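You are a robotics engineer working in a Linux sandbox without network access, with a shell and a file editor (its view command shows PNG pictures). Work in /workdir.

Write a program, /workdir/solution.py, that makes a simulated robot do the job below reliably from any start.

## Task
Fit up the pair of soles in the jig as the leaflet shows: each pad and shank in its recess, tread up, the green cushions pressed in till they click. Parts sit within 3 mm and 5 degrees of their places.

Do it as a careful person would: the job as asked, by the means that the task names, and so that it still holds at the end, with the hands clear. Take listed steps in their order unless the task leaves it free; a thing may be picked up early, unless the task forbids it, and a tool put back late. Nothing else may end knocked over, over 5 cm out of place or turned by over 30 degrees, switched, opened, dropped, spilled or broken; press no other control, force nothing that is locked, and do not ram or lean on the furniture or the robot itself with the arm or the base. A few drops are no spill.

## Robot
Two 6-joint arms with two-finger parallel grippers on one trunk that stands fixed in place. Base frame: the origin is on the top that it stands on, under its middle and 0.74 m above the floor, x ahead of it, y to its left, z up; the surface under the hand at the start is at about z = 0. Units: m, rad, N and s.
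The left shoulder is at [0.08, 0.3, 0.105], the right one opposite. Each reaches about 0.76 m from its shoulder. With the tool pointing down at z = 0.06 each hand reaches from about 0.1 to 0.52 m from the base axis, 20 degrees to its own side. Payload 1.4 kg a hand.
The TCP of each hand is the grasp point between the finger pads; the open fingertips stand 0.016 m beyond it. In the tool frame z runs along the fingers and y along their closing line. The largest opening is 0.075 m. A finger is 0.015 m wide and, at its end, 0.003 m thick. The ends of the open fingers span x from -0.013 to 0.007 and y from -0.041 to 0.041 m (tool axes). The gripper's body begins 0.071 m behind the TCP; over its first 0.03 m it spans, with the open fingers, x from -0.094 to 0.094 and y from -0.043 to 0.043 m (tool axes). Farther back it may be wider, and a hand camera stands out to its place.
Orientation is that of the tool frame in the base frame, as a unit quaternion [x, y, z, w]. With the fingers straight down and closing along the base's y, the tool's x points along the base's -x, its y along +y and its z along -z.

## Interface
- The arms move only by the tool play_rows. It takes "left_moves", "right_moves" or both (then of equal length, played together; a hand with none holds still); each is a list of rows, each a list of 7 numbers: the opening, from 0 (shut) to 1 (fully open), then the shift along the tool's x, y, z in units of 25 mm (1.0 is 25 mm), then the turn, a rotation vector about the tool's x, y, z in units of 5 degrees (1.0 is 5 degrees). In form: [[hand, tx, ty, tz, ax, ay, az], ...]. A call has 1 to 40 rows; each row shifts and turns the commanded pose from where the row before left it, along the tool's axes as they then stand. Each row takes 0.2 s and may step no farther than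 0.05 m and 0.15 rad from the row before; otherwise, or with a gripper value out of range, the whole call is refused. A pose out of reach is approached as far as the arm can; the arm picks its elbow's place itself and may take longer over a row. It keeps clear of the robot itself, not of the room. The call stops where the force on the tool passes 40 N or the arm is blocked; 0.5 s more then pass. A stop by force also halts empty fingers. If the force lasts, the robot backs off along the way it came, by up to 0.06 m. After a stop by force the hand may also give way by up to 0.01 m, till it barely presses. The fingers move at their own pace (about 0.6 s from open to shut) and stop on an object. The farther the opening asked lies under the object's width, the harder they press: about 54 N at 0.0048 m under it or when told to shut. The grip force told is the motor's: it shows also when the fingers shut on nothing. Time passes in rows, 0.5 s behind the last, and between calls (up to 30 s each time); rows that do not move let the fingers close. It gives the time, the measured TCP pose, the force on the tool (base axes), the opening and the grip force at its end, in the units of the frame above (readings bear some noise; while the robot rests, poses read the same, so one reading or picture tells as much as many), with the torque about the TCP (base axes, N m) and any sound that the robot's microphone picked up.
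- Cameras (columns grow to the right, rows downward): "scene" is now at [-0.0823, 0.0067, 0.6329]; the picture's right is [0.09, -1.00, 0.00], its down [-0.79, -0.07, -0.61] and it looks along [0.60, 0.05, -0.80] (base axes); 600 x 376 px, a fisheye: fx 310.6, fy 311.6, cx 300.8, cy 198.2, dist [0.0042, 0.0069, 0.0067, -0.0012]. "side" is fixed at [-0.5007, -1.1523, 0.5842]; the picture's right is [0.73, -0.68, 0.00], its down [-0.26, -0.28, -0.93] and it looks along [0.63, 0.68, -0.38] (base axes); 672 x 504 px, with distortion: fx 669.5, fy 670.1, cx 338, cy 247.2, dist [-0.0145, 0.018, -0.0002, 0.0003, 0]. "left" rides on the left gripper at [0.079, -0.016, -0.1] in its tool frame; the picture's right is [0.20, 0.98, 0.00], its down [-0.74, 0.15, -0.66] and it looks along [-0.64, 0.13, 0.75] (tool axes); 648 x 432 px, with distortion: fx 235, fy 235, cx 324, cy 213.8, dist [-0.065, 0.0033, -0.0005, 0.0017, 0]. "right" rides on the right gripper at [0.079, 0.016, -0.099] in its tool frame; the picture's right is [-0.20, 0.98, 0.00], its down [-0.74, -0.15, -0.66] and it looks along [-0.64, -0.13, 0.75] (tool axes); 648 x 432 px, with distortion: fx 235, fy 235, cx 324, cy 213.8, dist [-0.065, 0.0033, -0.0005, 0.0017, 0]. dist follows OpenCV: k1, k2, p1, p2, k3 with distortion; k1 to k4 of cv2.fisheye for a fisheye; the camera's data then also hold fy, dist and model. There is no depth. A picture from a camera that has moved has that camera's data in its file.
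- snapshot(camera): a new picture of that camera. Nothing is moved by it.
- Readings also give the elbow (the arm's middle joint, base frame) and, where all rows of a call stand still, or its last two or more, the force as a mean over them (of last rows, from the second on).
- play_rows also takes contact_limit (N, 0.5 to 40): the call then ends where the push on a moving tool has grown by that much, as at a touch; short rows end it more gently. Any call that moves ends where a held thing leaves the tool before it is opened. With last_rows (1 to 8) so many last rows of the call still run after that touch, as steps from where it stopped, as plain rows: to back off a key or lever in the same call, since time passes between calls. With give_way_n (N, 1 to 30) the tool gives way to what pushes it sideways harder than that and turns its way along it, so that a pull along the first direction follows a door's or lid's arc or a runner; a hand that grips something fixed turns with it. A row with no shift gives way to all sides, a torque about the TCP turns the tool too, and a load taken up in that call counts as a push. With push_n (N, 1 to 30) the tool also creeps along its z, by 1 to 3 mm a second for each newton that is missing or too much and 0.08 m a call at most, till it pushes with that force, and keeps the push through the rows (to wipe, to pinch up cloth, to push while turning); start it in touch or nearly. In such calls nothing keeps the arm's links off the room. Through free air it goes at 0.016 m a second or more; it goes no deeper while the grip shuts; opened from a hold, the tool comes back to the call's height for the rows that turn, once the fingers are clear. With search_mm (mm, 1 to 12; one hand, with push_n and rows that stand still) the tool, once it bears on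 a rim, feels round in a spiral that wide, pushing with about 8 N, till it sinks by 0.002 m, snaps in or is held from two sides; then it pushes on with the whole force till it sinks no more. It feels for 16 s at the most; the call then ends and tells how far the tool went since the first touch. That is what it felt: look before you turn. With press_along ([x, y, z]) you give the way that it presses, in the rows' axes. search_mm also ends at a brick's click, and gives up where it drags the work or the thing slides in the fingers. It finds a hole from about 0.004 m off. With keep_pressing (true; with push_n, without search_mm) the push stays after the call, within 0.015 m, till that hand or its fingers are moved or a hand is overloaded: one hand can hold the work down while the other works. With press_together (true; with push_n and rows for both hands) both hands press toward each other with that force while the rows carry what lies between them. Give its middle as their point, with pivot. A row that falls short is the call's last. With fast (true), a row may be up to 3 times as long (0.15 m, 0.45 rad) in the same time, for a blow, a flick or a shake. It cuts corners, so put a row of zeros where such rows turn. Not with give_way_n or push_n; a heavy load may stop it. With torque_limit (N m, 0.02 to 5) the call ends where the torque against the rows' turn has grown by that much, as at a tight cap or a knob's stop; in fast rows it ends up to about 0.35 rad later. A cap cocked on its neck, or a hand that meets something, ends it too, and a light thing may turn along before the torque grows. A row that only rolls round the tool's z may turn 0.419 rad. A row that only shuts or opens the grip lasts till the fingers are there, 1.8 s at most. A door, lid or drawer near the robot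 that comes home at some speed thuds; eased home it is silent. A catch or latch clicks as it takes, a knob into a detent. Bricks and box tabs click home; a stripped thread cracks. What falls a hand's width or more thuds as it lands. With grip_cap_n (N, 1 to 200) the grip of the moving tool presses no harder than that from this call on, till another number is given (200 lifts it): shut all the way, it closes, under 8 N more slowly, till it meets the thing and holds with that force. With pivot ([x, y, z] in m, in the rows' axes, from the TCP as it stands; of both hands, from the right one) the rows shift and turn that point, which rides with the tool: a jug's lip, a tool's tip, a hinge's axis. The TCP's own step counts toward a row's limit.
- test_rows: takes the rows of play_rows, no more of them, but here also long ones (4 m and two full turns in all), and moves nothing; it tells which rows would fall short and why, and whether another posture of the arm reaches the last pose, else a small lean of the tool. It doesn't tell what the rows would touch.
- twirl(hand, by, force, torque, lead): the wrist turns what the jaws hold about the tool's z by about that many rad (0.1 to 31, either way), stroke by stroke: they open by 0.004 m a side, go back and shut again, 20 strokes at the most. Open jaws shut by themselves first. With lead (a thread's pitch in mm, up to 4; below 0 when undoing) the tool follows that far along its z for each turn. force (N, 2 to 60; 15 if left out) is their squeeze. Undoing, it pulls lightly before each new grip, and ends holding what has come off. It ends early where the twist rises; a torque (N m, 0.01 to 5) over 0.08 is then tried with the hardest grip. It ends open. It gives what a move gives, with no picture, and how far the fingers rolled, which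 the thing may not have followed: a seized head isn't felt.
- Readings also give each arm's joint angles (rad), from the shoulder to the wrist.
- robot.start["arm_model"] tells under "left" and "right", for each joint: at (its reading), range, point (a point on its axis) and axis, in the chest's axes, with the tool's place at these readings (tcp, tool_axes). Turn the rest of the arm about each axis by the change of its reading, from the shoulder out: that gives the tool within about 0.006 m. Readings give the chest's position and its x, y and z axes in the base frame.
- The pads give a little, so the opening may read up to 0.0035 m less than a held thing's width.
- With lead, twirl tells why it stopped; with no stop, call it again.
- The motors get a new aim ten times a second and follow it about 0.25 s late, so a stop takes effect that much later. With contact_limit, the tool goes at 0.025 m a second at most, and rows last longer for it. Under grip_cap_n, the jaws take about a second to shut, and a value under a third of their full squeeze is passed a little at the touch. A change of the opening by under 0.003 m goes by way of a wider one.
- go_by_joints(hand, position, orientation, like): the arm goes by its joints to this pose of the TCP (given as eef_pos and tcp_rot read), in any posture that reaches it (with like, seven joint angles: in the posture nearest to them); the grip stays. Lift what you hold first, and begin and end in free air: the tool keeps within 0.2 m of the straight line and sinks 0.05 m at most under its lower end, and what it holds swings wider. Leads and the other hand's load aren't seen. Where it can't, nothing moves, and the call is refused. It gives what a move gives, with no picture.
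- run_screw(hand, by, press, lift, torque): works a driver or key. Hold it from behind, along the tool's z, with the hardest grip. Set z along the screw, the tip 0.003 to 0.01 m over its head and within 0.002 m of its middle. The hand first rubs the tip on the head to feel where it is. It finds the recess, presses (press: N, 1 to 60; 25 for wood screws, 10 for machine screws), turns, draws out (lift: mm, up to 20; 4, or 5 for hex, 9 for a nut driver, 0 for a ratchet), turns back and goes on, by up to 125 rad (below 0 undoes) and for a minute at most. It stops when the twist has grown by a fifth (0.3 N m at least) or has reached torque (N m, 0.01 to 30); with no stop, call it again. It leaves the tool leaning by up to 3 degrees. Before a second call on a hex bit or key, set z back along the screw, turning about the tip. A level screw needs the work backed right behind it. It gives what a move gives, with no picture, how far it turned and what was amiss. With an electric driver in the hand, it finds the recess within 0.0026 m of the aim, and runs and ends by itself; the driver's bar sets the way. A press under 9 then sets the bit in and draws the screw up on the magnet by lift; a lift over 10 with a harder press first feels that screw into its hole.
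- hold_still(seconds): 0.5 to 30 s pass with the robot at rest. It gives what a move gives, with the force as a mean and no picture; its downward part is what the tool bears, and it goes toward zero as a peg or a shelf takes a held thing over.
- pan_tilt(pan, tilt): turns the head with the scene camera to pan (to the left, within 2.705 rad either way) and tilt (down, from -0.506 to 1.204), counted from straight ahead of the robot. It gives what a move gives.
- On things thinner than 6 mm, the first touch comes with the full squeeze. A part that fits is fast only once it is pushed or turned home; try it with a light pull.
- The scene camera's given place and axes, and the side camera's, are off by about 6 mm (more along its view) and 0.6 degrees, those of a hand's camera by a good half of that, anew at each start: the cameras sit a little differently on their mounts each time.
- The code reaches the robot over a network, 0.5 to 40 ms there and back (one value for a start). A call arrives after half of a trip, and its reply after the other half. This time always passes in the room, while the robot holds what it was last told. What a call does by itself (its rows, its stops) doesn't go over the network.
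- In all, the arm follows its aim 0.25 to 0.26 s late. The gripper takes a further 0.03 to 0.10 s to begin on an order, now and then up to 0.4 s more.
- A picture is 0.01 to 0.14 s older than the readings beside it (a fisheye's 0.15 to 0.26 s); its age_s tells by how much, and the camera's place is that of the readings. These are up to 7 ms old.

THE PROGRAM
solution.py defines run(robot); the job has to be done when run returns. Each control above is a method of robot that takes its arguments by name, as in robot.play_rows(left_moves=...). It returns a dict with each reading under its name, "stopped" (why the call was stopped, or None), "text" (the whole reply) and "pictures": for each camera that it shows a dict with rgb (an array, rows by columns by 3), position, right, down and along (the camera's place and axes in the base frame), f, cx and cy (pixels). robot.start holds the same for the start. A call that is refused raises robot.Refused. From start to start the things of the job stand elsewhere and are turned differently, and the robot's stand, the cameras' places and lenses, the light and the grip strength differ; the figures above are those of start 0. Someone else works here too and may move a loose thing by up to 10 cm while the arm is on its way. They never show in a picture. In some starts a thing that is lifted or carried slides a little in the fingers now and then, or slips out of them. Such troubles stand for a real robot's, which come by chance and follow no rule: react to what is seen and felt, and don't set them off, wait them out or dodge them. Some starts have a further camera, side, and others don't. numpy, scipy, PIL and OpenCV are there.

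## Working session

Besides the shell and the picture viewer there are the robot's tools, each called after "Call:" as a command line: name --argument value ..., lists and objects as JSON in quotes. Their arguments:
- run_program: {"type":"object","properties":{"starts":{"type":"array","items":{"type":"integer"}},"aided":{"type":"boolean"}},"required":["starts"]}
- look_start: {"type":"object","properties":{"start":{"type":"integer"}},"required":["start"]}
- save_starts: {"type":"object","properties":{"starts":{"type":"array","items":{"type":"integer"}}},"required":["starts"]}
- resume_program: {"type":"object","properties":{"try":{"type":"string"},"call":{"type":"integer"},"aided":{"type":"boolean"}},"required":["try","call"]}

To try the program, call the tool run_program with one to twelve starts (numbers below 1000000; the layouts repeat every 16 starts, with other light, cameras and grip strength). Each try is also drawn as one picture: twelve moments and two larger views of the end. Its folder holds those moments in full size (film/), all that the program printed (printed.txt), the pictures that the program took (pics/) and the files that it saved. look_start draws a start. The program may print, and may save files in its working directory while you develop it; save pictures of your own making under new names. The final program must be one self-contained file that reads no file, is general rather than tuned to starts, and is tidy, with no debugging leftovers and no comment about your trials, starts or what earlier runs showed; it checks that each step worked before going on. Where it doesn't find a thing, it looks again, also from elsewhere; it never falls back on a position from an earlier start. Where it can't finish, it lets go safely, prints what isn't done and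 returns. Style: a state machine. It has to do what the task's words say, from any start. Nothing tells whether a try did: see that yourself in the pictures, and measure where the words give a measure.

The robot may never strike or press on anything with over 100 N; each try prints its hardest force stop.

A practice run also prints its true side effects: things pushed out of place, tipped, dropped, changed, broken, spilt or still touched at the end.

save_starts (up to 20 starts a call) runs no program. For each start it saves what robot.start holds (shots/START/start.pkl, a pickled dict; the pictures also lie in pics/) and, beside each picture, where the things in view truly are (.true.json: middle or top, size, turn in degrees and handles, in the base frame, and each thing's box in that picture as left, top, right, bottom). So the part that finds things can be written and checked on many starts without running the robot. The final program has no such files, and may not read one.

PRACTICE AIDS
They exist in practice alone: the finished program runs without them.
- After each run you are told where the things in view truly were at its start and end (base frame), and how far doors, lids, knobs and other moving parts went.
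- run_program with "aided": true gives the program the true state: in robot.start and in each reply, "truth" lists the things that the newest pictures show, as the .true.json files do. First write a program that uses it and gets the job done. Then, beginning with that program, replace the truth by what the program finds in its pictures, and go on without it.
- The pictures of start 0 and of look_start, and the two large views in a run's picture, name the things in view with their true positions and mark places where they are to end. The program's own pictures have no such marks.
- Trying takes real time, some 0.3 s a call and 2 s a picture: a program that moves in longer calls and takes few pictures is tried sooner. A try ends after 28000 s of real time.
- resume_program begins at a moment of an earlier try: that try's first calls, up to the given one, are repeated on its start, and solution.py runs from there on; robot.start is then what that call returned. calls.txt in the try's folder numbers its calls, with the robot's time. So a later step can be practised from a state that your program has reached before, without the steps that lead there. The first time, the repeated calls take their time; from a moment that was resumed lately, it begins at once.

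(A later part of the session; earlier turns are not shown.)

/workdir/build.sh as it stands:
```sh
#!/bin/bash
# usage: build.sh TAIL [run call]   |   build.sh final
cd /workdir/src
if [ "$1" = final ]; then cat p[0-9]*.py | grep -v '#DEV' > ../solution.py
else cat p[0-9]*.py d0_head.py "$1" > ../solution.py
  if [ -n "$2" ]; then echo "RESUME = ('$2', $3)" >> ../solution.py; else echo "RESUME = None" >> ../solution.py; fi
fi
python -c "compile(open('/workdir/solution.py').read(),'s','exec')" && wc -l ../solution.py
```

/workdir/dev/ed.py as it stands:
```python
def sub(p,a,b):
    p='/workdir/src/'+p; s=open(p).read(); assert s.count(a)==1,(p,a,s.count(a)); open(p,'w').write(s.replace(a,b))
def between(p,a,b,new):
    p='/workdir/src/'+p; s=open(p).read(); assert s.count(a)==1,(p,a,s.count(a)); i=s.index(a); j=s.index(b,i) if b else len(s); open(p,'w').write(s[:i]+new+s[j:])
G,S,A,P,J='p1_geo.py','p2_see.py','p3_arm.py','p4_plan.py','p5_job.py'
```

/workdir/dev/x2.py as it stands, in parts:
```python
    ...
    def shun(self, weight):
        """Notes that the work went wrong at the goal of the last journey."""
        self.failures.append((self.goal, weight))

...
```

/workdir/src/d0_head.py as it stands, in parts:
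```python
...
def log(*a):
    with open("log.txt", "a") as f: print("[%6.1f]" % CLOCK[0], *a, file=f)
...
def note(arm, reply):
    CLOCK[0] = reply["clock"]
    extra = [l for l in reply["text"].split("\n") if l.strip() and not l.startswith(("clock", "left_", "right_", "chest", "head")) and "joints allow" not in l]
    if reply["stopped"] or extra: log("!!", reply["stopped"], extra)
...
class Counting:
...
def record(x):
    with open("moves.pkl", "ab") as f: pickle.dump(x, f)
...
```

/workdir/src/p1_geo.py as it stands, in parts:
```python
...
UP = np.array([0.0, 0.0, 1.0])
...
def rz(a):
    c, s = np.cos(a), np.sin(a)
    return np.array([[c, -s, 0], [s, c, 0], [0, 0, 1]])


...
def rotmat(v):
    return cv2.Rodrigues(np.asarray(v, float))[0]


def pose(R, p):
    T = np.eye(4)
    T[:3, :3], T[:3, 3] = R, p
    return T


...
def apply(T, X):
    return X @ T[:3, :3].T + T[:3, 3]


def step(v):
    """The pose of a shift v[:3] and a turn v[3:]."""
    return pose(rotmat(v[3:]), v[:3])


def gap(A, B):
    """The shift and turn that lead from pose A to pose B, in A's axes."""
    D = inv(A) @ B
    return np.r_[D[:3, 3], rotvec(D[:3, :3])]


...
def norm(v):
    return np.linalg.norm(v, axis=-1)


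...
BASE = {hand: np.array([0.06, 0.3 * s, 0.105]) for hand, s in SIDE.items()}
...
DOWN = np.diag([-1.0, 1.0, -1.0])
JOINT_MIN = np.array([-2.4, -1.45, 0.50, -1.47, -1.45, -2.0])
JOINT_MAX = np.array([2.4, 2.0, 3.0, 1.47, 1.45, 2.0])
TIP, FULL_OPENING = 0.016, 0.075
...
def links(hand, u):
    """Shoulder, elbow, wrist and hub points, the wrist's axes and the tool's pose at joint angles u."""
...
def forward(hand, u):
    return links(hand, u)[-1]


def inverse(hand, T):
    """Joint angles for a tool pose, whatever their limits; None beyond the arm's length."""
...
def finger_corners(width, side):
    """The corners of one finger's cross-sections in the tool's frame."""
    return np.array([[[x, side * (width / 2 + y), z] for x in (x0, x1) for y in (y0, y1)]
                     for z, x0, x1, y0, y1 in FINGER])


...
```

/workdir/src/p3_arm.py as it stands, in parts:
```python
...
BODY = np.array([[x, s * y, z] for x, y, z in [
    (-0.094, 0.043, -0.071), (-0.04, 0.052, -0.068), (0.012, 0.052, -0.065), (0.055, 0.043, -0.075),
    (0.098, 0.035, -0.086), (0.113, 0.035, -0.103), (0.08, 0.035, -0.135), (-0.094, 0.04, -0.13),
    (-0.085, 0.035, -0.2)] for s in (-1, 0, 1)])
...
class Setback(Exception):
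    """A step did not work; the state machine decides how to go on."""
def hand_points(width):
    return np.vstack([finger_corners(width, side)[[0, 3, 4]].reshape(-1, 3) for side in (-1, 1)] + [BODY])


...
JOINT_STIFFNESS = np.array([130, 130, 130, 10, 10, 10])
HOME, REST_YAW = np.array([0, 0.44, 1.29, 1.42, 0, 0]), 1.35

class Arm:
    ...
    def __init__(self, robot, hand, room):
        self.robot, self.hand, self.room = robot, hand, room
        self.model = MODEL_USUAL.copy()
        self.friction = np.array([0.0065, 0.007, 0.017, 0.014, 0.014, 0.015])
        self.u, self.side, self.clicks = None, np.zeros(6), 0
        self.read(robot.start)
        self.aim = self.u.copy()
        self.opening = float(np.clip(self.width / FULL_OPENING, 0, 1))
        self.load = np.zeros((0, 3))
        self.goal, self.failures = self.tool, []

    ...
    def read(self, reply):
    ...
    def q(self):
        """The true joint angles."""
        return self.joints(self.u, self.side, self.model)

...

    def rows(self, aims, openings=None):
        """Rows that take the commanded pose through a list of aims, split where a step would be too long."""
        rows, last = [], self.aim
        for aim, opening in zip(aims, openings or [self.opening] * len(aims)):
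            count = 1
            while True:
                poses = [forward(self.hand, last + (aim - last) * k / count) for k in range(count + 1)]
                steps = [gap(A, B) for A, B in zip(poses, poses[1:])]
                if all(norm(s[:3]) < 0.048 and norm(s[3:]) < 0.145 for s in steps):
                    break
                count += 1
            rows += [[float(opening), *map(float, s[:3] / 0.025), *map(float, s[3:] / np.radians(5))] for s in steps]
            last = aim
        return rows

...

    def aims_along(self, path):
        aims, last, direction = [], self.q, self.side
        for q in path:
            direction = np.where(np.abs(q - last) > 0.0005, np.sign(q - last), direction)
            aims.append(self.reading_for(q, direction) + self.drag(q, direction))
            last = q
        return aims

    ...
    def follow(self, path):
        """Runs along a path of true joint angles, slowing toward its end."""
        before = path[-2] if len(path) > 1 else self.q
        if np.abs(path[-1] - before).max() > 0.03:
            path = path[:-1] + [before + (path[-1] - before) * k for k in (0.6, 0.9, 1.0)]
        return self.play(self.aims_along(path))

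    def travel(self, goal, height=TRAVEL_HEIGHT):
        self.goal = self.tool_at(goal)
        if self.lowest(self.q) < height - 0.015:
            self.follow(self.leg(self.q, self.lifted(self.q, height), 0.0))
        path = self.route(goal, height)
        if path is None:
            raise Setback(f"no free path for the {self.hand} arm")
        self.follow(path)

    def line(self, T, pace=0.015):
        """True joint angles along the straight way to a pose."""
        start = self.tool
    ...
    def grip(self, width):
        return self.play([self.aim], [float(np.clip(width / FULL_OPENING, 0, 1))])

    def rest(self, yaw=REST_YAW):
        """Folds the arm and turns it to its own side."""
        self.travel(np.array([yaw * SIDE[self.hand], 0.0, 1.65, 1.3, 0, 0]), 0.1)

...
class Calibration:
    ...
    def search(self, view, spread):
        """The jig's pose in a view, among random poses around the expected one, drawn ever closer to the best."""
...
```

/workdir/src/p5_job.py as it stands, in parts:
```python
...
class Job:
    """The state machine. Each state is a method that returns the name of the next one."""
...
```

View /workdir/runs/024_start40/film.png

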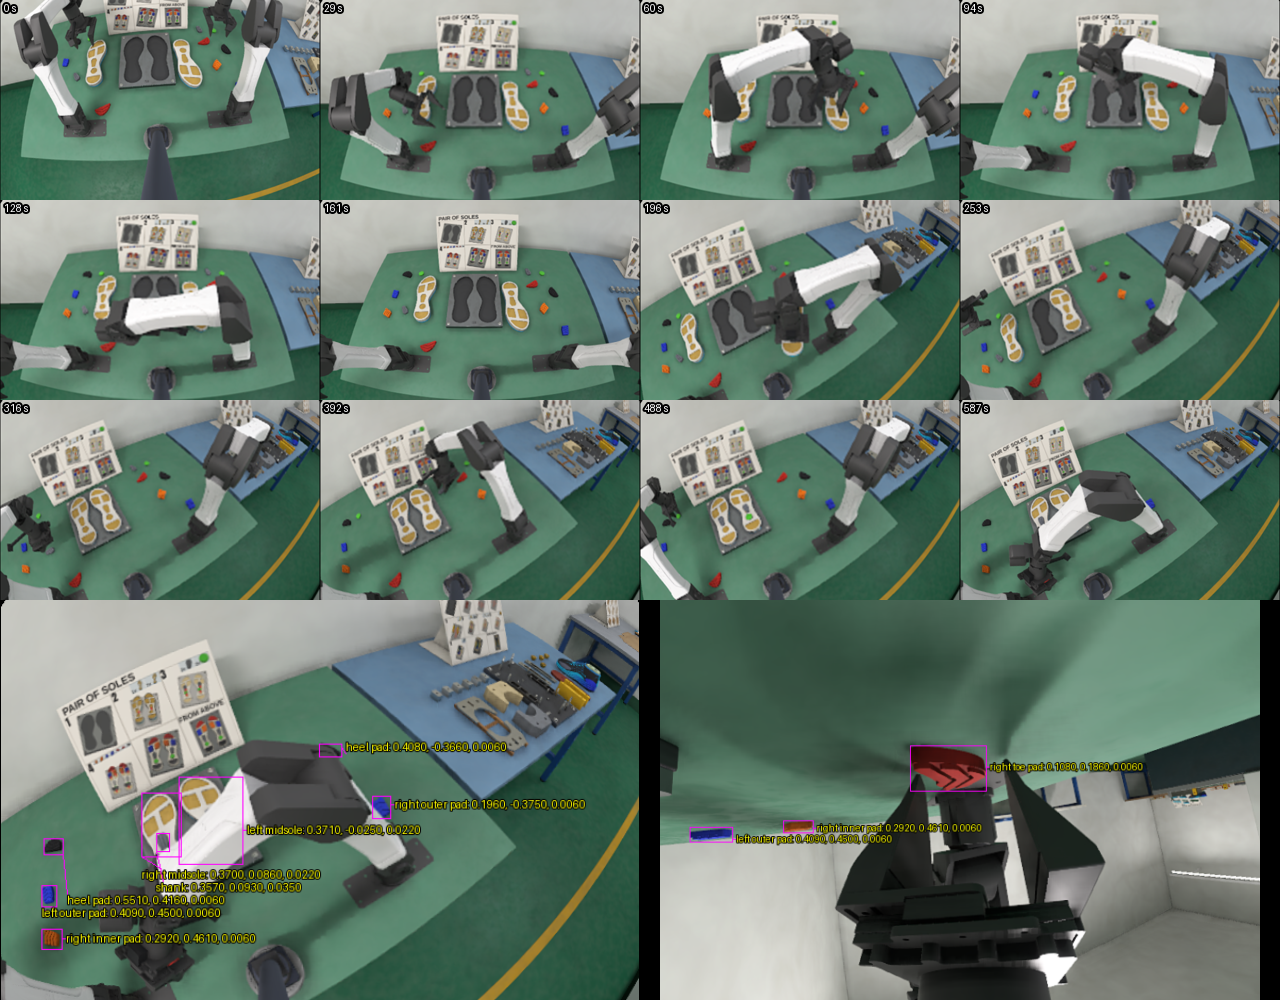

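```bash
cd /workdir/dev; cat > x4.py <<'EOF'
from ed import *
sub(A,'''        self.aim = self.u.copy()
        self.opening = float''','''        self.aim = self.u.copy()
        self.commanded, self.in_step = forward(hand, self.aim), False
        self.opening = float''')
between(A,'''    def rows(self, aims, openings=None):''','''    def aims_along(self, path):''','''    def rows(self, aims, opening):
        """Rows that lead through a list of aims, and the commanded pose after them.

        A step that would be too long is split. The robot rounds each row, so each one makes up for the one before.
        """
        rows, last, T = [], self.aim, self.commanded
        for aim in aims:
            for count in itertools.count(1):
                poses = [forward(self.hand, last + (aim - last) * k / count) for k in range(count + 1)]
                steps = [gap(A, B) for A, B in zip(poses, poses[1:])]
                if all(norm(s[:3]) < 0.048 and norm(s[3:]) < 0.145 for s in steps):
                    break
            for B in poses[1:]:
                move = np.round(gap(T, B) / ROW_GRAIN) * ROW_GRAIN
                rows.append([float(opening), *map(float, move / ROW_UNIT)])
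                T = T @ step(move)
            last = aim
        return rows, T

    def play(self, aims, opening=None):
        aims = [np.clip(aim, JOINT_MIN - 0.03, JOINT_MAX + 0.03) for aim in aims]
        opening = self.opening if opening is None else opening
        rows, commanded = self.rows(aims, opening)
        before = (self.hand, TAG[0], self.u, self.aim, aims[-4:], len(aims))  #DEV
        for k in range(0, len(rows), 40):
            reply = self.robot.play_rows(**{self.hand + "_moves": rows[k:k + 40]})
            note(self, reply)  #DEV
            self.clicks += any(sound in reply["text"].partition("heard:")[2] for sound in ("snap", "click"))
            if reply["stopped"] or "out of reach" in reply["text"]:
                self.shun(0 if reply["stopped"] else 4)
                self.read(reply)
                self.aim, self.commanded, self.in_step = self.u.copy(), forward(self.hand, self.u), False
                raise Setback(f"the {self.hand} arm fell short: {reply['stopped'] or 'out of reach'}")
        self.aim, self.commanded, self.opening = aims[-1], commanded, opening
        self.read(reply)
        record(before + (self.u, reply[self.hand + "_ft_force"]))  #DEV
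        return reply

    def get_in_step(self):
        """Commands the present aim as a whole pose, since rows count from a pose that a stop leaves unknown."""
        T = forward(self.hand, self.aim)
        try:
            reply = self.robot.go_by_joints(hand=self.hand, position=T[:3, 3].tolist(),
                                            orientation=Rotation.from_matrix(T[:3, :3]).as_quat().tolist(),
                                            like=self.reply[self.hand + "_joint angles"])
        except self.robot.Refused:
            return
        note(self, reply)  #DEV
        self.commanded, self.in_step = T, not reply["stopped"]
        self.read(reply)
        log("   in step", self.u - self.aim)  #DEV

    def can_follow(self, path):
        """Asks the robot whether it would go along a path of true joint angles."""
        poses = [self.commanded] + [forward(self.hand, aim) for aim in self.aims_along(path)][::-1][::len(path) // 40 + 1][::-1]
        rows = [[self.opening, *map(float, gap(A, B) / ROW_UNIT)] for A, B in zip(poses, poses[1:])]
        return "fall short" not in self.robot.test_rows(**{self.hand + "_moves": rows})["text"]

''')
sub(A,'''HOME, REST_YAW =''','''ROW_UNIT, ROW_GRAIN = np.repeat([0.025, np.radians(5)], 3), np.repeat([0.0001, np.radians(0.01)], 3)
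HOME, REST_YAW =''')
sub(A,'''        return self.play([self.aim], [float(np.clip(width / FULL_OPENING, 0, 1))])''','''        return self.play([self.aim], float(np.clip(width / FULL_OPENING, 0, 1)))''')
sub(A,'''            raise Setback(f"no free path for the {self.hand} arm")
        self.follow(path)
''','''            raise Setback(f"no free path for the {self.hand} arm")
        self.follow(path)
        if not self.in_step:
            self.get_in_step()
''')
EOF
python x4.py; cd ../src; cat > e11.py <<'EOF'
import re
def run(robot):
    robot = Counting(robot); job = Job(robot); arm = job.arms["right"]; rnd = np.random.default_rng(1)
    for a in job.arms.values(): a.rest()
    q0 = np.array([0.0, 0.3, 1.5, 1.2, 0.1, 0.2]); arm.travel(q0)
    def measure(tag):
        us = []
        for s in (1, -1, 1, -1):
            arm.play([q0 + s * 0.05, q0 + s * 0.02, q0]); us.append(arm.u)
        print(tag, (gap(forward("right", q0), forward("right", np.mean(us, 0))) * 1e3).round(2))
    measure("a")
    for k in range(12):
        a = q0 + np.array([-0.7, 0.3, -0.3, 0, 0.2, 1.0]); b = q0 + np.array([-0.3, -0.3, 0.4, 0, -0.3, -0.9])
        arm.play([a, b, q0])
    measure("loops")
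    print(repr(robot.test_rows(right_moves=[[1, 0.1, 0, 0, 0, 0, 0]])["text"]))
    out = []
    for n in range(900):
        zone = n % 3
        while True:
            c = [BASE["right"][:2], BASE["left"][:2], np.zeros(2)][zone]
            p = c + rz(rnd.uniform(-1.5, 1.5))[:2, 0] * rnd.uniform(0.06, 0.16)
            t = rnd.uniform(0, 0.75); R = rotmat(t * rz(rnd.uniform(-np.pi, np.pi))[:, 0]) @ rz(rnd.uniform(-np.pi, np.pi)) @ DOWN
            T = pose(R, [*p, rnd.choice([0.02, 0.02, 0.05, 0.08])]); q = inverse("right", T)
            if q is not None and np.all(q > JOINT_MIN + 0.03) and np.all(q < JOINT_MAX - 0.03) and apply(T, BODY)[:, 2].min() > 0.01: break
        via = np.array([np.clip(q[0], -2, 0.8), 0.45, 1.55, min(1.3, q[3]), q[4], q[5]])
        path = [q0 + (via - q0) * k / 8 for k in range(1, 9)] + [via + (q - via) * k / 14 for k in range(1, 15)]
        poses = [arm.commanded] + [forward("right", x) for x in path]; op = float(rnd.choice([0, 0.7]))
        rows = [[op, *map(float, gap(A, B) / ROW_UNIT)] for A, B in zip(poses, poses[1:])]
        try: text = robot.test_rows(right_moves=rows)["text"]
        except robot.Refused as e: text = "REFUSED " + str(e)
        out.append((zone, path, op, text))
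    pickle.dump(out, open("body.pkl", "wb"))
    print("clock", robot.hold_still(seconds=0.5)["clock"])
EOF
cd ..; ./build.sh e11.py
```

```text
2121 ../solution.py
```

Call:
run_program --starts '[0]' --aided true

```text
start 0: the program ran to its end; ended at 125 s after 927 calls; force stops 0; side effects: none; picture: runs/027_start0/film.png
truly, at the start (base frame, m): right midsole middle [0.369, 0.136, 0.012], turned -177.0 degrees; heel pad middle [0.179, -0.332, 0.006], turned -90.0 degrees; shank middle [0.523, 0.164, 0.005], turned 130.0 degrees; right outer pad middle [0.334, -0.609, 0.006], turned -73.0 degrees; right inner pad middle [0.228, 0.125, 0.006], turned 170.0 degrees; right toe pad middle [0.115, 0.182, 0.006], turned 68.0 degrees; left midsole middle [0.389, -0.371, 0.012], turned -97.0 degrees; heel pad middle [0.41, 0.355, 0.006], turned -52.0 degrees; shank middle [0.274, -0.677, 0.005], turned -118.0 degrees; left outer pad middle [0.537, 0.033, 0.006], turned 100.0 degrees; left inner pad middle [0.586, -0.507, 0.006], turned -89.0 degrees; left toe pad middle [0.43, -0.593, 0.006], turned -52.0 degrees; heel cushion middle [0.527, 0.288, 0.005], turned -132.0 degrees; heel cushion middle [0.315, -0.535, 0.005], turned 5.0 degrees; leaflet middle [0.658, -0.227, 0.133], turned -90.0 degrees
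truly, at the end (base frame, m): right midsole middle [0.369, 0.136, 0.012], turned -177.0 degrees; heel pad middle [0.179, -0.332, 0.006], turned -90.0 degrees; shank middle [0.523, 0.164, 0.005], turned 130.0 degrees; right outer pad middle [0.334, -0.609, 0.006], turned -73.0 degrees; right inner pad middle [0.228, 0.125, 0.006], turned 170.0 degrees; right toe pad middle [0.115, 0.182, 0.006], turned 68.0 degrees; left midsole middle [0.389, -0.371, 0.012], turned -97.0 degrees; heel pad middle [0.41, 0.355, 0.006], turned -52.0 degrees; shank middle [0.274, -0.677, 0.005], turned -118.0 degrees; left outer pad middle [0.537, 0.033, 0.006], turned 100.0 degrees; left inner pad middle [0.586, -0.507, 0.006], turned -89.0 degrees; left toe pad middle [0.43, -0.593, 0.006], turned -52.0 degrees; heel cushion middle [0.527, 0.288, 0.005], turned -132.0 degrees; heel cushion middle [0.315, -0.535, 0.005], turned 5.0 degrees; leaflet middle [0.658, -0.227, 0.133], turned -90.0 degrees
a [ 0.32 -0.32  1.26  0.47  5.02  0.6 ]
loops [ 0.33 -0.55  1.29  0.8   3.26  0.2 ]
'every row is in reach'
clock 124.5
```

```bash
cd /workdir/dev; cat > t_body2.py <<'EOF'
from ld import *
import re,collections
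out=pickle.load(open('/workdir/runs/027_start0/body.pkl','rb'))
print(collections.Counter((z,re.sub(r'[0-9.]+','N',t.split('(')[1] if '(' in t else t)[:70]) for z,p,o,t in out).most_common(30))
for z,p,o,t in out[:14]: print(z,t[:260])
EOF
python t_body2.py
```

```text
[((0, "row N: the arm would meet the robot's body; short by N m and N rad; no"), 210), ((2, "row N: the arm would meet the robot's body; short by N m and N rad; no"), 151), ((2, 'every row is in reach'), 135), ((1, "row N: the arm would meet the robot's body; short by N m and N rad; no"), 129), ((1, 'every row is in reach'), 116), ((0, 'every row is in reach'), 90), ((1, 'row N: the arm would meet the other arm; short by N m and N rad; no cl'), 54), ((2, "row N: the arm would meet the robot's body; short by N m and N rad; an"), 14), ((1, "row N: the arm would meet the robot's body; short by N m and N rad; an"), 1)]
0 every row is in reach
1 right hand would fall short: row 21, 22 (row 21: the arm would meet the other arm; short by 0.012 m and 0.017 rad; no clear posture reaches the last pose from here; it does with the tool turned by [0.175, 0.192, 0.035] rad about the base axes)
2 right hand would fall short: row 20, 21, 22 (row 20: the arm would meet the robot's body; short by 0.011 m and 0.035 rad; no clear posture reaches the last pose from here)
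0 every row is in reach
1 right hand would fall short: row 22 (row 22: the arm would meet the robot's body; short by 0.018 m and 0.035 rad; no clear posture reaches the last pose from here)
2 right hand would fall short: row 17, 18, 19, 20, 21, 22 (row 17: the arm would meet the robot's body; short by 0.021 m and 0.07 rad; no clear posture reaches the last pose from here)
0 right hand would fall short: row 20, 21, 22 (row 20: the arm would meet the robot's body; short by 0.006 m and 0.0 rad; no clear posture reaches the last pose from here)
1 right hand would fall short: row 20, 21, 22 (row 20: the arm would meet the robot's body; short by 0.019 m and 0.035 rad; no clear posture reaches the last pose from here)
2 right hand would fall short: row 16, 17, 18, 19, 20, 21, 22 (row 16: the arm would meet the robot's body; short by 0.021 m and 0.07 rad; another posture of the arm reaches the last pose)
0 right hand would fall short: row 21, 22 (row 21: the arm would meet the robot's body; short by 0.008 m and 0.017 rad; no clear posture reaches the last pose from here)
1 right hand would fall short: row 20, 21, 22 (row 20: the arm would meet the robot's body; short by 0.005 m and 0.0 rad; no clear posture reaches the last pose from here)
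2 right hand would fall short: row 22 (row 22: the arm would meet the robot's body; short by 0.004 m and 0.017 rad; no clear posture reaches the last pose from here; it does with the tool turned by [-0.087, 0.244, 0.0] rad about the base axes)
0 every row is in reach
1 every row is in reach
```

```bash
cd /workdir/dev; cat > t_body3.py <<'EOF'
from ld import *
import re,collections
out=pickle.load(open('/workdir/runs/027_start0/body.pkl','rb'))
B=[];F=[]
for z,path,op,t in out:
    m=re.search(r"\(row (\d+): the arm would meet the (robot's body|other arm); short by ([0-9.]+) m",t)
    if not m: F.append((z,path[-1],op)); continue
    k=int(m[1])-1
    if k<1: continue
    a,b=path[k-1],path[k]; L=norm(forward('right',a)[:3,3]-forward('right',b)[:3,3])
    f=np.clip(1-float(m[3])/L,0,1); B.append((z,a+(b-a)*f,op,m[2][0]))
if __name__=='__main__':
  C=[BASE['right'][:2],BASE['left'][:2],np.zeros(2)]
  for zone in range(3):
    rows=[]
    for z,q,op,w in B:
        if z!=zone: continue
        s,e,wr,h,ax,T=links('right',q); P=np.vstack([hand_points(op*.075)]); X=np.vstack([apply(T,P),wr,h]); P=np.vstack([P,[9,9,9],[8,8,8]])
        d=norm(X[:,:2]-C[zone]); i=np.argmin(d); rows.append((d[i],w,X[i]-[*C[zone],0],P[i],q))
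    rows.sort(key=lambda r:-r[0]); print('zone',zone,len(rows),np.percentile([r[0] for r in rows],[0,10,25,50,75,90,100]).round(3))
    for r in rows[:14]+rows[len(rows)//2:len(rows)//2+3]+rows[-6:]: print('  %.3f'%r[0],r[1],r[2].round(3),r[3].round(3),r[4].round(2))
EOF
python t_body3.py
```

```text
zone 0 210 [0.003 0.019 0.037 0.065 0.084 0.095 0.134]
  0.134 r [-0.033  0.13   0.128] [-0.094  0.043 -0.071] [ 1.66  0.06  2.21  1.34 -0.12 -1.93]
  0.129 r [ 0.048 -0.119  0.107] [ 0.012 -0.052 -0.065] [-1.47 -0.03  2.3   1.22 -0.15  1.49]
  0.129 r [ 0.052 -0.118  0.009] [-0.004 -0.003  0.016] [-1.29  0.26  2.18  1.36 -0.12  1.5 ]
  0.127 r [-0.049 -0.117  0.125] [-0.04  -0.052 -0.068] [-2.02 -0.02  2.27  1.3   0.1   1.43]
  0.122 r [0.015 0.121 0.025] [0.006 0.029 0.016] [ 1.14  0.25  2.17  1.29  0.39 -1.19]
  0.118 r [ 0.032 -0.114  0.102] [ 0.012  0.052 -0.065] [-0.98  0.    2.34  1.13 -0.1  -1.1 ]
  0.117 r [0.029 0.114 0.02 ] [0.006 0.029 0.016] [ 1.48  0.22  2.19  1.22 -0.01 -0.84]
  0.116 r [-0.003 -0.116  0.11 ] [-0.04  -0.052 -0.068] [-1.68 -0.01  2.34  1.26  0.21  1.27]
  0.114 r [-0.006 -0.114  0.102] [ 0.009  0.051 -0.061] [-1.35 -0.29  2.41  1.13  0.17 -1.49]
  0.113 r [ 0.002 -0.113  0.129] [ 0.009  0.051 -0.061] [-1.26 -0.28  2.31  1.26  0.14 -1.46]
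  0.113 r [-0.006  0.113  0.131] [-0.04   0.052 -0.068] [ 1.49 -0.33  2.38  1.19  0.18 -1.57]
  0.112 r [ 0.041 -0.104  0.015] [-0.004  0.029  0.016] [-0.88 -0.07  2.38  1.16 -0.   -1.41]
  0.111 r [ 0.066 -0.089  0.092] [-0.047  0.051 -0.061] [-0.94 -0.17  2.43  1.12 -0.09 -1.41]
  0.107 r [ 0.037 -0.101  0.103] [ 0.012 -0.052 -0.065] [-1.34 -0.25  2.41  1.08 -0.19  1.19]
  0.064 r [0.051 0.039 0.161] [-0.04  -0.052 -0.068] [ 0.53 -0.63  2.38  1.39  0.11  1.43]
  0.064 r [0.029 0.057 0.267] [9. 9. 9.] [ 1.11 -0.91  2.72  0.91 -0.1  -1.49]
  0.064 r [ 0.063 -0.008  0.167] [-0.04   0.052 -0.068] [-0.3  -0.71  2.37  1.38  0.02 -1.32]
  0.005 r [-0.005 -0.001  0.219] [ 0.08  -0.035 -0.135] [-2.06 -0.55  2.39  1.33  0.25  0.18]
  0.005 r [-0.002 -0.004  0.125] [ 0.113 -0.035 -0.103] [-0.42 -0.67  2.49  1.    0.26  0.08]
  0.005 r [0.001 0.004 0.211] [ 0.113  0.    -0.103] [ 0.43 -0.35  2.29  1.37  0.05  0.  ]
  0.004 r [0.004 0.001 0.19 ] [ 0.113  0.035 -0.103] [-0.57 -0.4   2.31  1.29 -0.34 -0.06]
  0.003 r [-0.003 -0.001  0.183] [ 0.113  0.035 -0.103] [ 0.41 -0.48  2.33  1.25 -0.27 -0.11]
  0.003 r [-0.001  0.003  0.194] [ 0.113  0.    -0.103] [ 0.29 -0.45  2.31  1.29  0.    0.02]
zone 1 184 [0.013 0.041 0.056 0.067 0.086 0.102 0.132]
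  0.132 r [ 0.059 -0.118  0.12 ] [ 0.012  0.052 -0.065] [1.2  0.91 1.02 1.21 0.58 0.7 ]
  0.120 r [ 0.033 -0.115  0.088] [-0.04  -0.052 -0.068] [ 1.58  0.64  1.45  0.97 -0.55 -1.92]
  0.120 r [ 0.02  -0.118  0.063] [-0.048 -0.042 -0.032] [ 1.53  0.45  1.77  0.53 -0.11 -1.76]
  0.120 r [ 0.009 -0.119  0.116] [ 0.012  0.052 -0.065] [ 1.45  0.41  1.71  0.46 -0.25  1.01]
  0.117 r [ 0.064 -0.097  0.074] [-0.048  0.042 -0.032] [1.33 0.62 1.46 0.77 0.23 0.7 ]
  0.116 r [ 0.049 -0.105  0.107] [ 0.012  0.052 -0.065] [1.26 1.05 0.71 1.4  0.38 0.65]
  0.115 r [ 0.038 -0.109  0.104] [-0.04  -0.052 -0.068] [ 1.48  0.48  1.73  0.5   0.05 -1.72]
  0.114 r [ 0.088 -0.073  0.123] [-0.04   0.052 -0.068] [1.23 0.92 0.96 0.95 0.53 0.14]
  0.113 r [ 0.07  -0.089  0.04 ] [-0.004  0.003  0.016] [1.23 0.84 1.04 0.96 0.47 0.55]
  0.112 r [ 0.077 -0.082  0.152] [-0.094  0.043 -0.071] [ 1.43  0.54  1.44  0.81 -0.04  0.67]
  0.111 r [ 0.026 -0.108  0.104] [ 0.012  0.052 -0.065] [ 1.39  0.46  1.76  0.35 -0.08  1.17]
  0.110 r [ 0.029 -0.106  0.072] [-0.094 -0.043 -0.071] [ 1.47  0.56  1.66  0.48 -0.37 -1.87]
  0.108 r [ 0.024 -0.105  0.104] [ 0.012 -0.052 -0.065] [ 1.71  0.62  1.56  0.87 -0.67 -1.91]
  0.108 r [ 0.053 -0.094  0.045] [0.006 0.029 0.016] [ 1.44  0.46  1.62  0.53 -0.22  0.88]
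  0.067 r [ 0.025 -0.062  0.185] [-0.094  0.    -0.071] [ 1.42  0.59  1.33  0.62  0.21 -0.82]
  0.067 r [ 0.003 -0.067  0.095] [-0.094 -0.043 -0.071] [ 1.5   0.88  0.96  1.3  -0.   -1.25]
  0.067 o [ 0.045 -0.049  0.093] [-0.094 -0.043 -0.071] [ 1.4   1.05  0.65  1.35 -0.07 -1.71]
  0.027 o [ 0.009 -0.025  0.127] [ 0.113  0.    -0.103] [ 1.3   0.91  0.94  1.14 -0.03  1.92]
  0.022 o [ 0.011 -0.019  0.09 ] [ 0.113  0.035 -0.103] [ 1.31  1.    0.82  0.79 -0.23  1.22]
  0.021 o [-0.009 -0.019  0.067] [ 0.098  0.035 -0.086] [ 1.49  0.85  0.99  0.98 -0.69  1.59]
  0.018 o [ 0.015 -0.009  0.192] [ 0.113  0.    -0.103] [1.27 0.99 0.85 0.85 0.37 1.86]
  0.017 o [-0.006 -0.016  0.14 ] [ 0.113  0.035 -0.103] [1.32 0.98 0.83 1.31 0.16 1.8 ]
  0.013 o [ 0.003 -0.012  0.132] [ 0.113  0.035 -0.103] [ 1.35  0.84  1.02  1.18 -0.08  1.94]
zone 2 165 [0.001 0.008 0.016 0.029 0.045 0.055 0.095]
  0.095 r [ 0.051 -0.081  0.114] [-0.04  -0.052 -0.068] [ 1.7  -0.65  2.72  0.67 -0.25 -1.77]
  0.094 r [0.02  0.092 0.17 ] [ 0.113 -0.035 -0.103] [1.28 0.79 1.39 1.06 0.65 1.3 ]
  0.089 r [-0.026 -0.085  0.164] [ 0.098  0.035 -0.086] [ 1.29 -0.92  2.78  0.74  0.11  1.73]
  0.081 r [-0.     0.081  0.216] [-0.085  0.035 -0.2  ] [ 1.6   0.54  1.56  0.85 -0.01 -1.3 ]
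  0.073 r [0.023 0.069 0.045] [-0.094  0.043 -0.071] [ 1.65  0.62  1.56  1.04 -0.5  -1.22]
  0.071 r [ 0.022 -0.067  0.188] [-0.094  0.043 -0.071] [ 1.6  -0.72  2.5   0.73 -0.23 -0.26]
  0.070 r [0.067 0.02  0.048] [-0.094  0.043 -0.071] [ 1.43  0.45  1.85  1.25 -0.19 -0.32]
  0.069 r [0.06  0.034 0.098] [ 0.012  0.052 -0.065] [ 1.46  0.65  1.39  1.2   0.41 -0.8 ]
  0.065 r [ 0.064 -0.013  0.065] [-0.04   0.052 -0.068] [ 1.49  0.46  1.8   1.26 -0.3  -0.11]
  0.064 r [0.064 0.002 0.041] [0.006 0.029 0.016] [ 1.18 -0.18  2.45  0.31  0.44  0.14]
  0.064 r [0.063 0.01  0.025] [-0.004  0.029  0.016] [ 1.27  0.56  1.6   1.21  0.47 -0.48]
  0.063 r [0.061 0.018 0.054] [ 0.012  0.052 -0.065] [ 1.7   0.54  1.71  0.86 -0.61 -0.49]
  0.063 r [ 0.063 -0.005  0.143] [ 0.055  0.043 -0.075] [ 1.37  0.62  1.39  1.35  0.25 -0.07]
  0.059 r [0.046 0.038 0.105] [ 0.012  0.052 -0.065] [ 1.55  0.74  1.23  1.38  0.11 -0.61]
  0.029 r [ 0.018 -0.023  0.114] [-0.094  0.    -0.071] [ 1.46  0.05  2.17  0.93  0.25 -1.42]
  0.029 r [0.023 0.018 0.138] [-0.094  0.043 -0.071] [ 1.44  0.2   1.88  0.94  0.19 -1.23]
  0.028 r [ 0.026 -0.009  0.258] [9. 9. 9.] [ 1.69  0.17  2.08  1.35 -0.35 -1.83]
  0.004 r [-0.001  0.004  0.109] [ 0.098  0.    -0.086] [1.27 0.47 1.83 1.39 0.09 1.45]
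  0.004 r [0.003 0.002 0.225] [-0.085  0.035 -0.2  ] [ 1.61  0.22  1.95  0.55 -0.01 -1.44]
  0.002 r [0.001 0.002 0.039] [ 0.113 -0.035 -0.103] [ 1.48  0.27  1.94  0.87 -0.65  1.54]
  0.002 r [-0.002  0.001  0.128] [ 0.098  0.    -0.086] [1.29 0.07 2.09 0.89 0.02 1.46]
  0.002 r [-0.     0.002  0.142] [ 0.098  0.    -0.086] [1.36 0.38 1.67 1.1  0.05 0.99]
  0.001 r [0.001 0.    0.141] [ 0.113  0.    -0.103] [ 1.53  0.44  1.45  0.99 -0.2   0.58]
```

```bash
cd /workdir/dev; cat > t_body4.py <<'EOF'
from t_body3 import *
from scipy.optimize import minimize
def boxd(X,c,half):
    d=np.abs(X-c)-half; return norm(np.maximum(d,0))+np.minimum(d.max(1),0)
def segd(X,a,b):
    t=np.clip((X-a)@(b-a)/((b-a)@(b-a)),0,1); return norm(X-a-t[:,None]*(b-a))
qo=np.array([1.35,0,1.65,1.3,0,0]); so,eo,*_=links('left',qo)
def pre(q,op):
    s,e,wr,h,ax,T=links('right',q)
    fin=apply(T,np.vstack([finger_corners(op*.075,sd).reshape(-1,3) for sd in (-1,1)]))
    return s,e,wr,h,T,fin
PB=[pre(q,op) for z,q,op,w in B]; PF=[pre(q,op) for z,q,op in F]
names=['fin-plate','fin-col','fin-mast','fin-foot','fin-up','body-col','body-mast','body-up','body-oup','rail-col','rail-mast','rail-up','wrist-mast','fore-mast','body-plate','fin-oup']
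def feats(P,p):
    s,e,wr,h,T,fin=P; top,z0,ry,rz_,cx=p
    body=apply(T,np.array([[-0.044,0,z] for z in np.linspace(z0,-0.17,7)]))
    rail=apply(T,np.array([[x,y,rz_] for y in np.linspace(-ry,ry,5) for x in (-0.044-cx,-0.044,-0.044+cx)]))
    col=lambda X:min(segd(X,b*[1,1,0],b*[1,1,0]+top*UP).min() for b in BASE.values())
    plate=lambda X:min(boxd(X,b*[1,1,0],np.array([0.036,0.1,0.02])).min() for b in BASE.values())
    mast=lambda X:norm(X[:,:2]).min()
    fore=np.linspace(e,wr,10)
    return np.array([plate(fin),col(fin),mast(fin),np.hypot(np.maximum(norm(fin[:,:2])-0.05,0),np.maximum(fin[:,2]-0.02,0)).min(),segd(fin,s,e).min(),col(body),mast(body),segd(body,s,e).min(),segd(body,so,eo).min(),col(rail),mast(rail),segd(rail,s,e).min(),mast(np.linspace(wr,h,4)),mast(fore),plate(body),segd(fin,so,eo).min()])
def fit(p,show=False):
    FB=np.array([feats(P,p) for P in PB]); FF=np.array([feats(P,p) for P in PF])
    m=np.percentile(np.vstack([FB,FF]),0.7,0)
    def loss(m): return np.mean(np.minimum(np.abs((FB-m).min(1)),0.02))+np.mean(np.maximum(0,-(FF-m).min(1)))*2
    for it in range(6):
        for k in range(len(m)):
            c=m[k]+np.linspace(-0.02,0.02,41); L=[loss(np.r_[m[:k],x,m[k+1:]]) for x in c]; m[k]=c[np.argmin(L)]
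    if show:
        r=(FB-m).min(1); a=(FB-m).argmin(1)
        for k,n in enumerate(names): print(n.ljust(11),'%.3f'%m[k],(a==k).sum(),np.percentile(r[a==k],[0,10,50,90,100]).round(3) if (a==k).any() else '')
        print('free min',np.sort((FF-m).min(1))[:8].round(3))
    return loss(m)
p=np.array([0.11,-0.1,0.04,-0.08,0.03]); best=fit(p); print(best)
for it in range(2):
  for k in range(5):
    for d in (0.015,-0.015):
        p2=p.copy(); p2[k]+=d/(1+it); l=fit(p2)
        if l<best: best,p=l,p2; break
print(p,best); fit(p,True)
EOF
python t_body4.py
```

```text
0.011399328529684099
[ 0.0875 -0.0925  0.0625 -0.065   0.045 ] 0.010972709021994619
fin-plate   0.014 97 [-0.018 -0.003  0.014  0.035  0.068]
fin-col     0.058 11 [-0.023 -0.005  0.004  0.027  0.042]
fin-mast    0.035 9 [-0.006 -0.001  0.015  0.056  0.058]
fin-foot    0.015 33 [-0.012 -0.     0.011  0.041  0.055]
fin-up      0.053 58 [-0.009 -0.002  0.026  0.063  0.079]
body-col    0.126 54 [-0.011 -0.008  0.002  0.019  0.084]
body-mast   0.049 20 [-0.009 -0.006  0.004  0.055  0.064]
body-up     0.101 3 [0.006 0.007 0.012 0.024 0.026]
body-oup    0.124 25 [-0.027 -0.017  0.005  0.022  0.054]
rail-col    -0.070 0 
rail-mast   0.030 81 [-0.029 -0.014  0.003  0.014  0.04 ]
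rail-up     0.053 82 [-0.007 -0.003  0.     0.011  0.033]
wrist-mast  -0.078 0 
fore-mast   0.013 14 [-0.008 -0.006  0.005  0.028  0.061]
body-plate  0.100 70 [-0.017 -0.002  0.009  0.037  0.066]
fin-oup     0.052 2 [-0.001 -0.001 -0.     0.     0.001]
free min [-0.019 -0.015 -0.015 -0.014 -0.013 -0.012 -0.011 -0.009]
```

```bash
cd /workdir/dev; cat > t_body5.py <<'EOF'
from t_body3 import *
def boxd(X,c,half):
    d=np.abs(X-c)-half; return norm(np.maximum(d,0))+np.minimum(d.max(1),0)
def segd(X,a,b):
    t=np.clip((X-a)@(b-a)/((b-a)@(b-a)),0,1); return norm(X-a-t[:,None]*(b-a))
qo=np.array([1.35,0,1.65,1.3,0,0]); so,eo,*_=links('left',qo)
S=[]
for z,path,op,t in out:
    m=re.search(r"\(row (\d+):",t); k=int(m[1])-1 if m else 99
    if m:
        if k>0: S.append((z,path[k-1],op,1))
        S.append((z,path[k],op,0))
    else: S.append((z,path[-1],op,1))
names=[]
def feats(q,op):
    s,e,wr,h,ax,T=links('right',q)
    G={'tip':apply(T,np.vstack([finger_corners(op*.075,sd)[:3].reshape(-1,3) for sd in (-1,1)])),
       'root':apply(T,np.vstack([finger_corners(op*.075,sd)[3:].reshape(-1,3) for sd in (-1,1)])),
       'ax1':apply(T,np.array([[-0.044,0,z] for z in (-0.085,-0.11)])),'ax2':apply(T,np.array([[-0.044,0,z] for z in (-0.14,-0.17,-0.2)])),
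       'rail':apply(T,np.array([[-0.03,y,-0.075] for y in (-0.045,0,0.045)])),'cam':apply(T,np.array([[x,0,-0.11] for x in (0.04,0.07)])),'back':apply(T,np.array([[-0.08,0,-0.09]])),
       'wr':np.linspace(wr,h,3),'fore':np.linspace(e,wr,8)[2:]}
    O={'plate':lambda X:min(boxd(X,b*[1,1,0],np.array([0.036,0.1,0.02])).min() for b in BASE.values()),
       'col':lambda X:min(segd(X,b*[1,1,0],b).min() for b in BASE.values()),'mast':lambda X:norm(X[:,:2]).min(),'foot':lambda X:norm(X).min(),
       'up':lambda X:segd(X,s,e).min(),'oup':lambda X:segd(X,so,eo).min()}
    names[:]=[g+'-'+o for g in G for o in O]
    return [f(X) for X in G.values() for f in O.values()]
X=np.array([feats(q,op) for z,q,op,y in S]); y=np.array([s[3] for s in S]).astype(bool)
# greedy cover: thresholds that reject many failing and few free samples
left=np.ones(len(y),bool); print(y.sum(),(~y).sum())
for it in range(14):
    best=(0,)
    for k in range(X.shape[1]):
        for th in np.arange(0.01,0.16,0.003):
            rej=left&(X[:,k]<th); g=(rej&~y).sum()-2*(rej&y).sum()
            if g>best[0]: best=(g,k,th,(rej&~y).sum(),(rej&y).sum())
    if best[0]<2: break
    left&=X[:,best[1]]>=best[2]; print(names[best[1]],'%.3f'%best[2],best[3:],'left bad',(left&~y).sum(),'good',(left&y).sum())
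print([ (z,(left&~y&(np.array([s[0] for s in S])==z)).sum()) for z in range(3)])
EOF
python t_body5.py
```

```text
900 559
ax1-col 0.124 (np.int64(113), np.int64(25)) left bad 446 good 875
ax1-up 0.115 (np.int64(42), np.int64(5)) left bad 404 good 870
ax1-foot 0.139 (np.int64(26), np.int64(1)) left bad 378 good 869
root-up 0.052 (np.int64(15), np.int64(1)) left bad 363 good 868
rail-mast 0.055 (np.int64(24), np.int64(6)) left bad 339 good 862
ax1-plate 0.091 (np.int64(15), np.int64(4)) left bad 324 good 858
cam-mast 0.028 (np.int64(14), np.int64(4)) left bad 310 good 854
tip-foot 0.058 (np.int64(6), np.int64(1)) left bad 304 good 853
cam-up 0.046 (np.int64(4), np.int64(0)) left bad 300 good 853
cam-oup 0.082 (np.int64(4), np.int64(0)) left bad 296 good 853
tip-plate 0.010 (np.int64(19), np.int64(8)) left bad 277 good 845
cam-plate 0.058 (np.int64(3), np.int64(0)) left bad 274 good 845
back-up 0.115 (np.int64(3), np.int64(0)) left bad 271 good 845
wr-mast 0.028 (np.int64(3), np.int64(0)) left bad 268 good 845
[(0, np.int64(106)), (1, np.int64(71)), (2, np.int64(91))]
```

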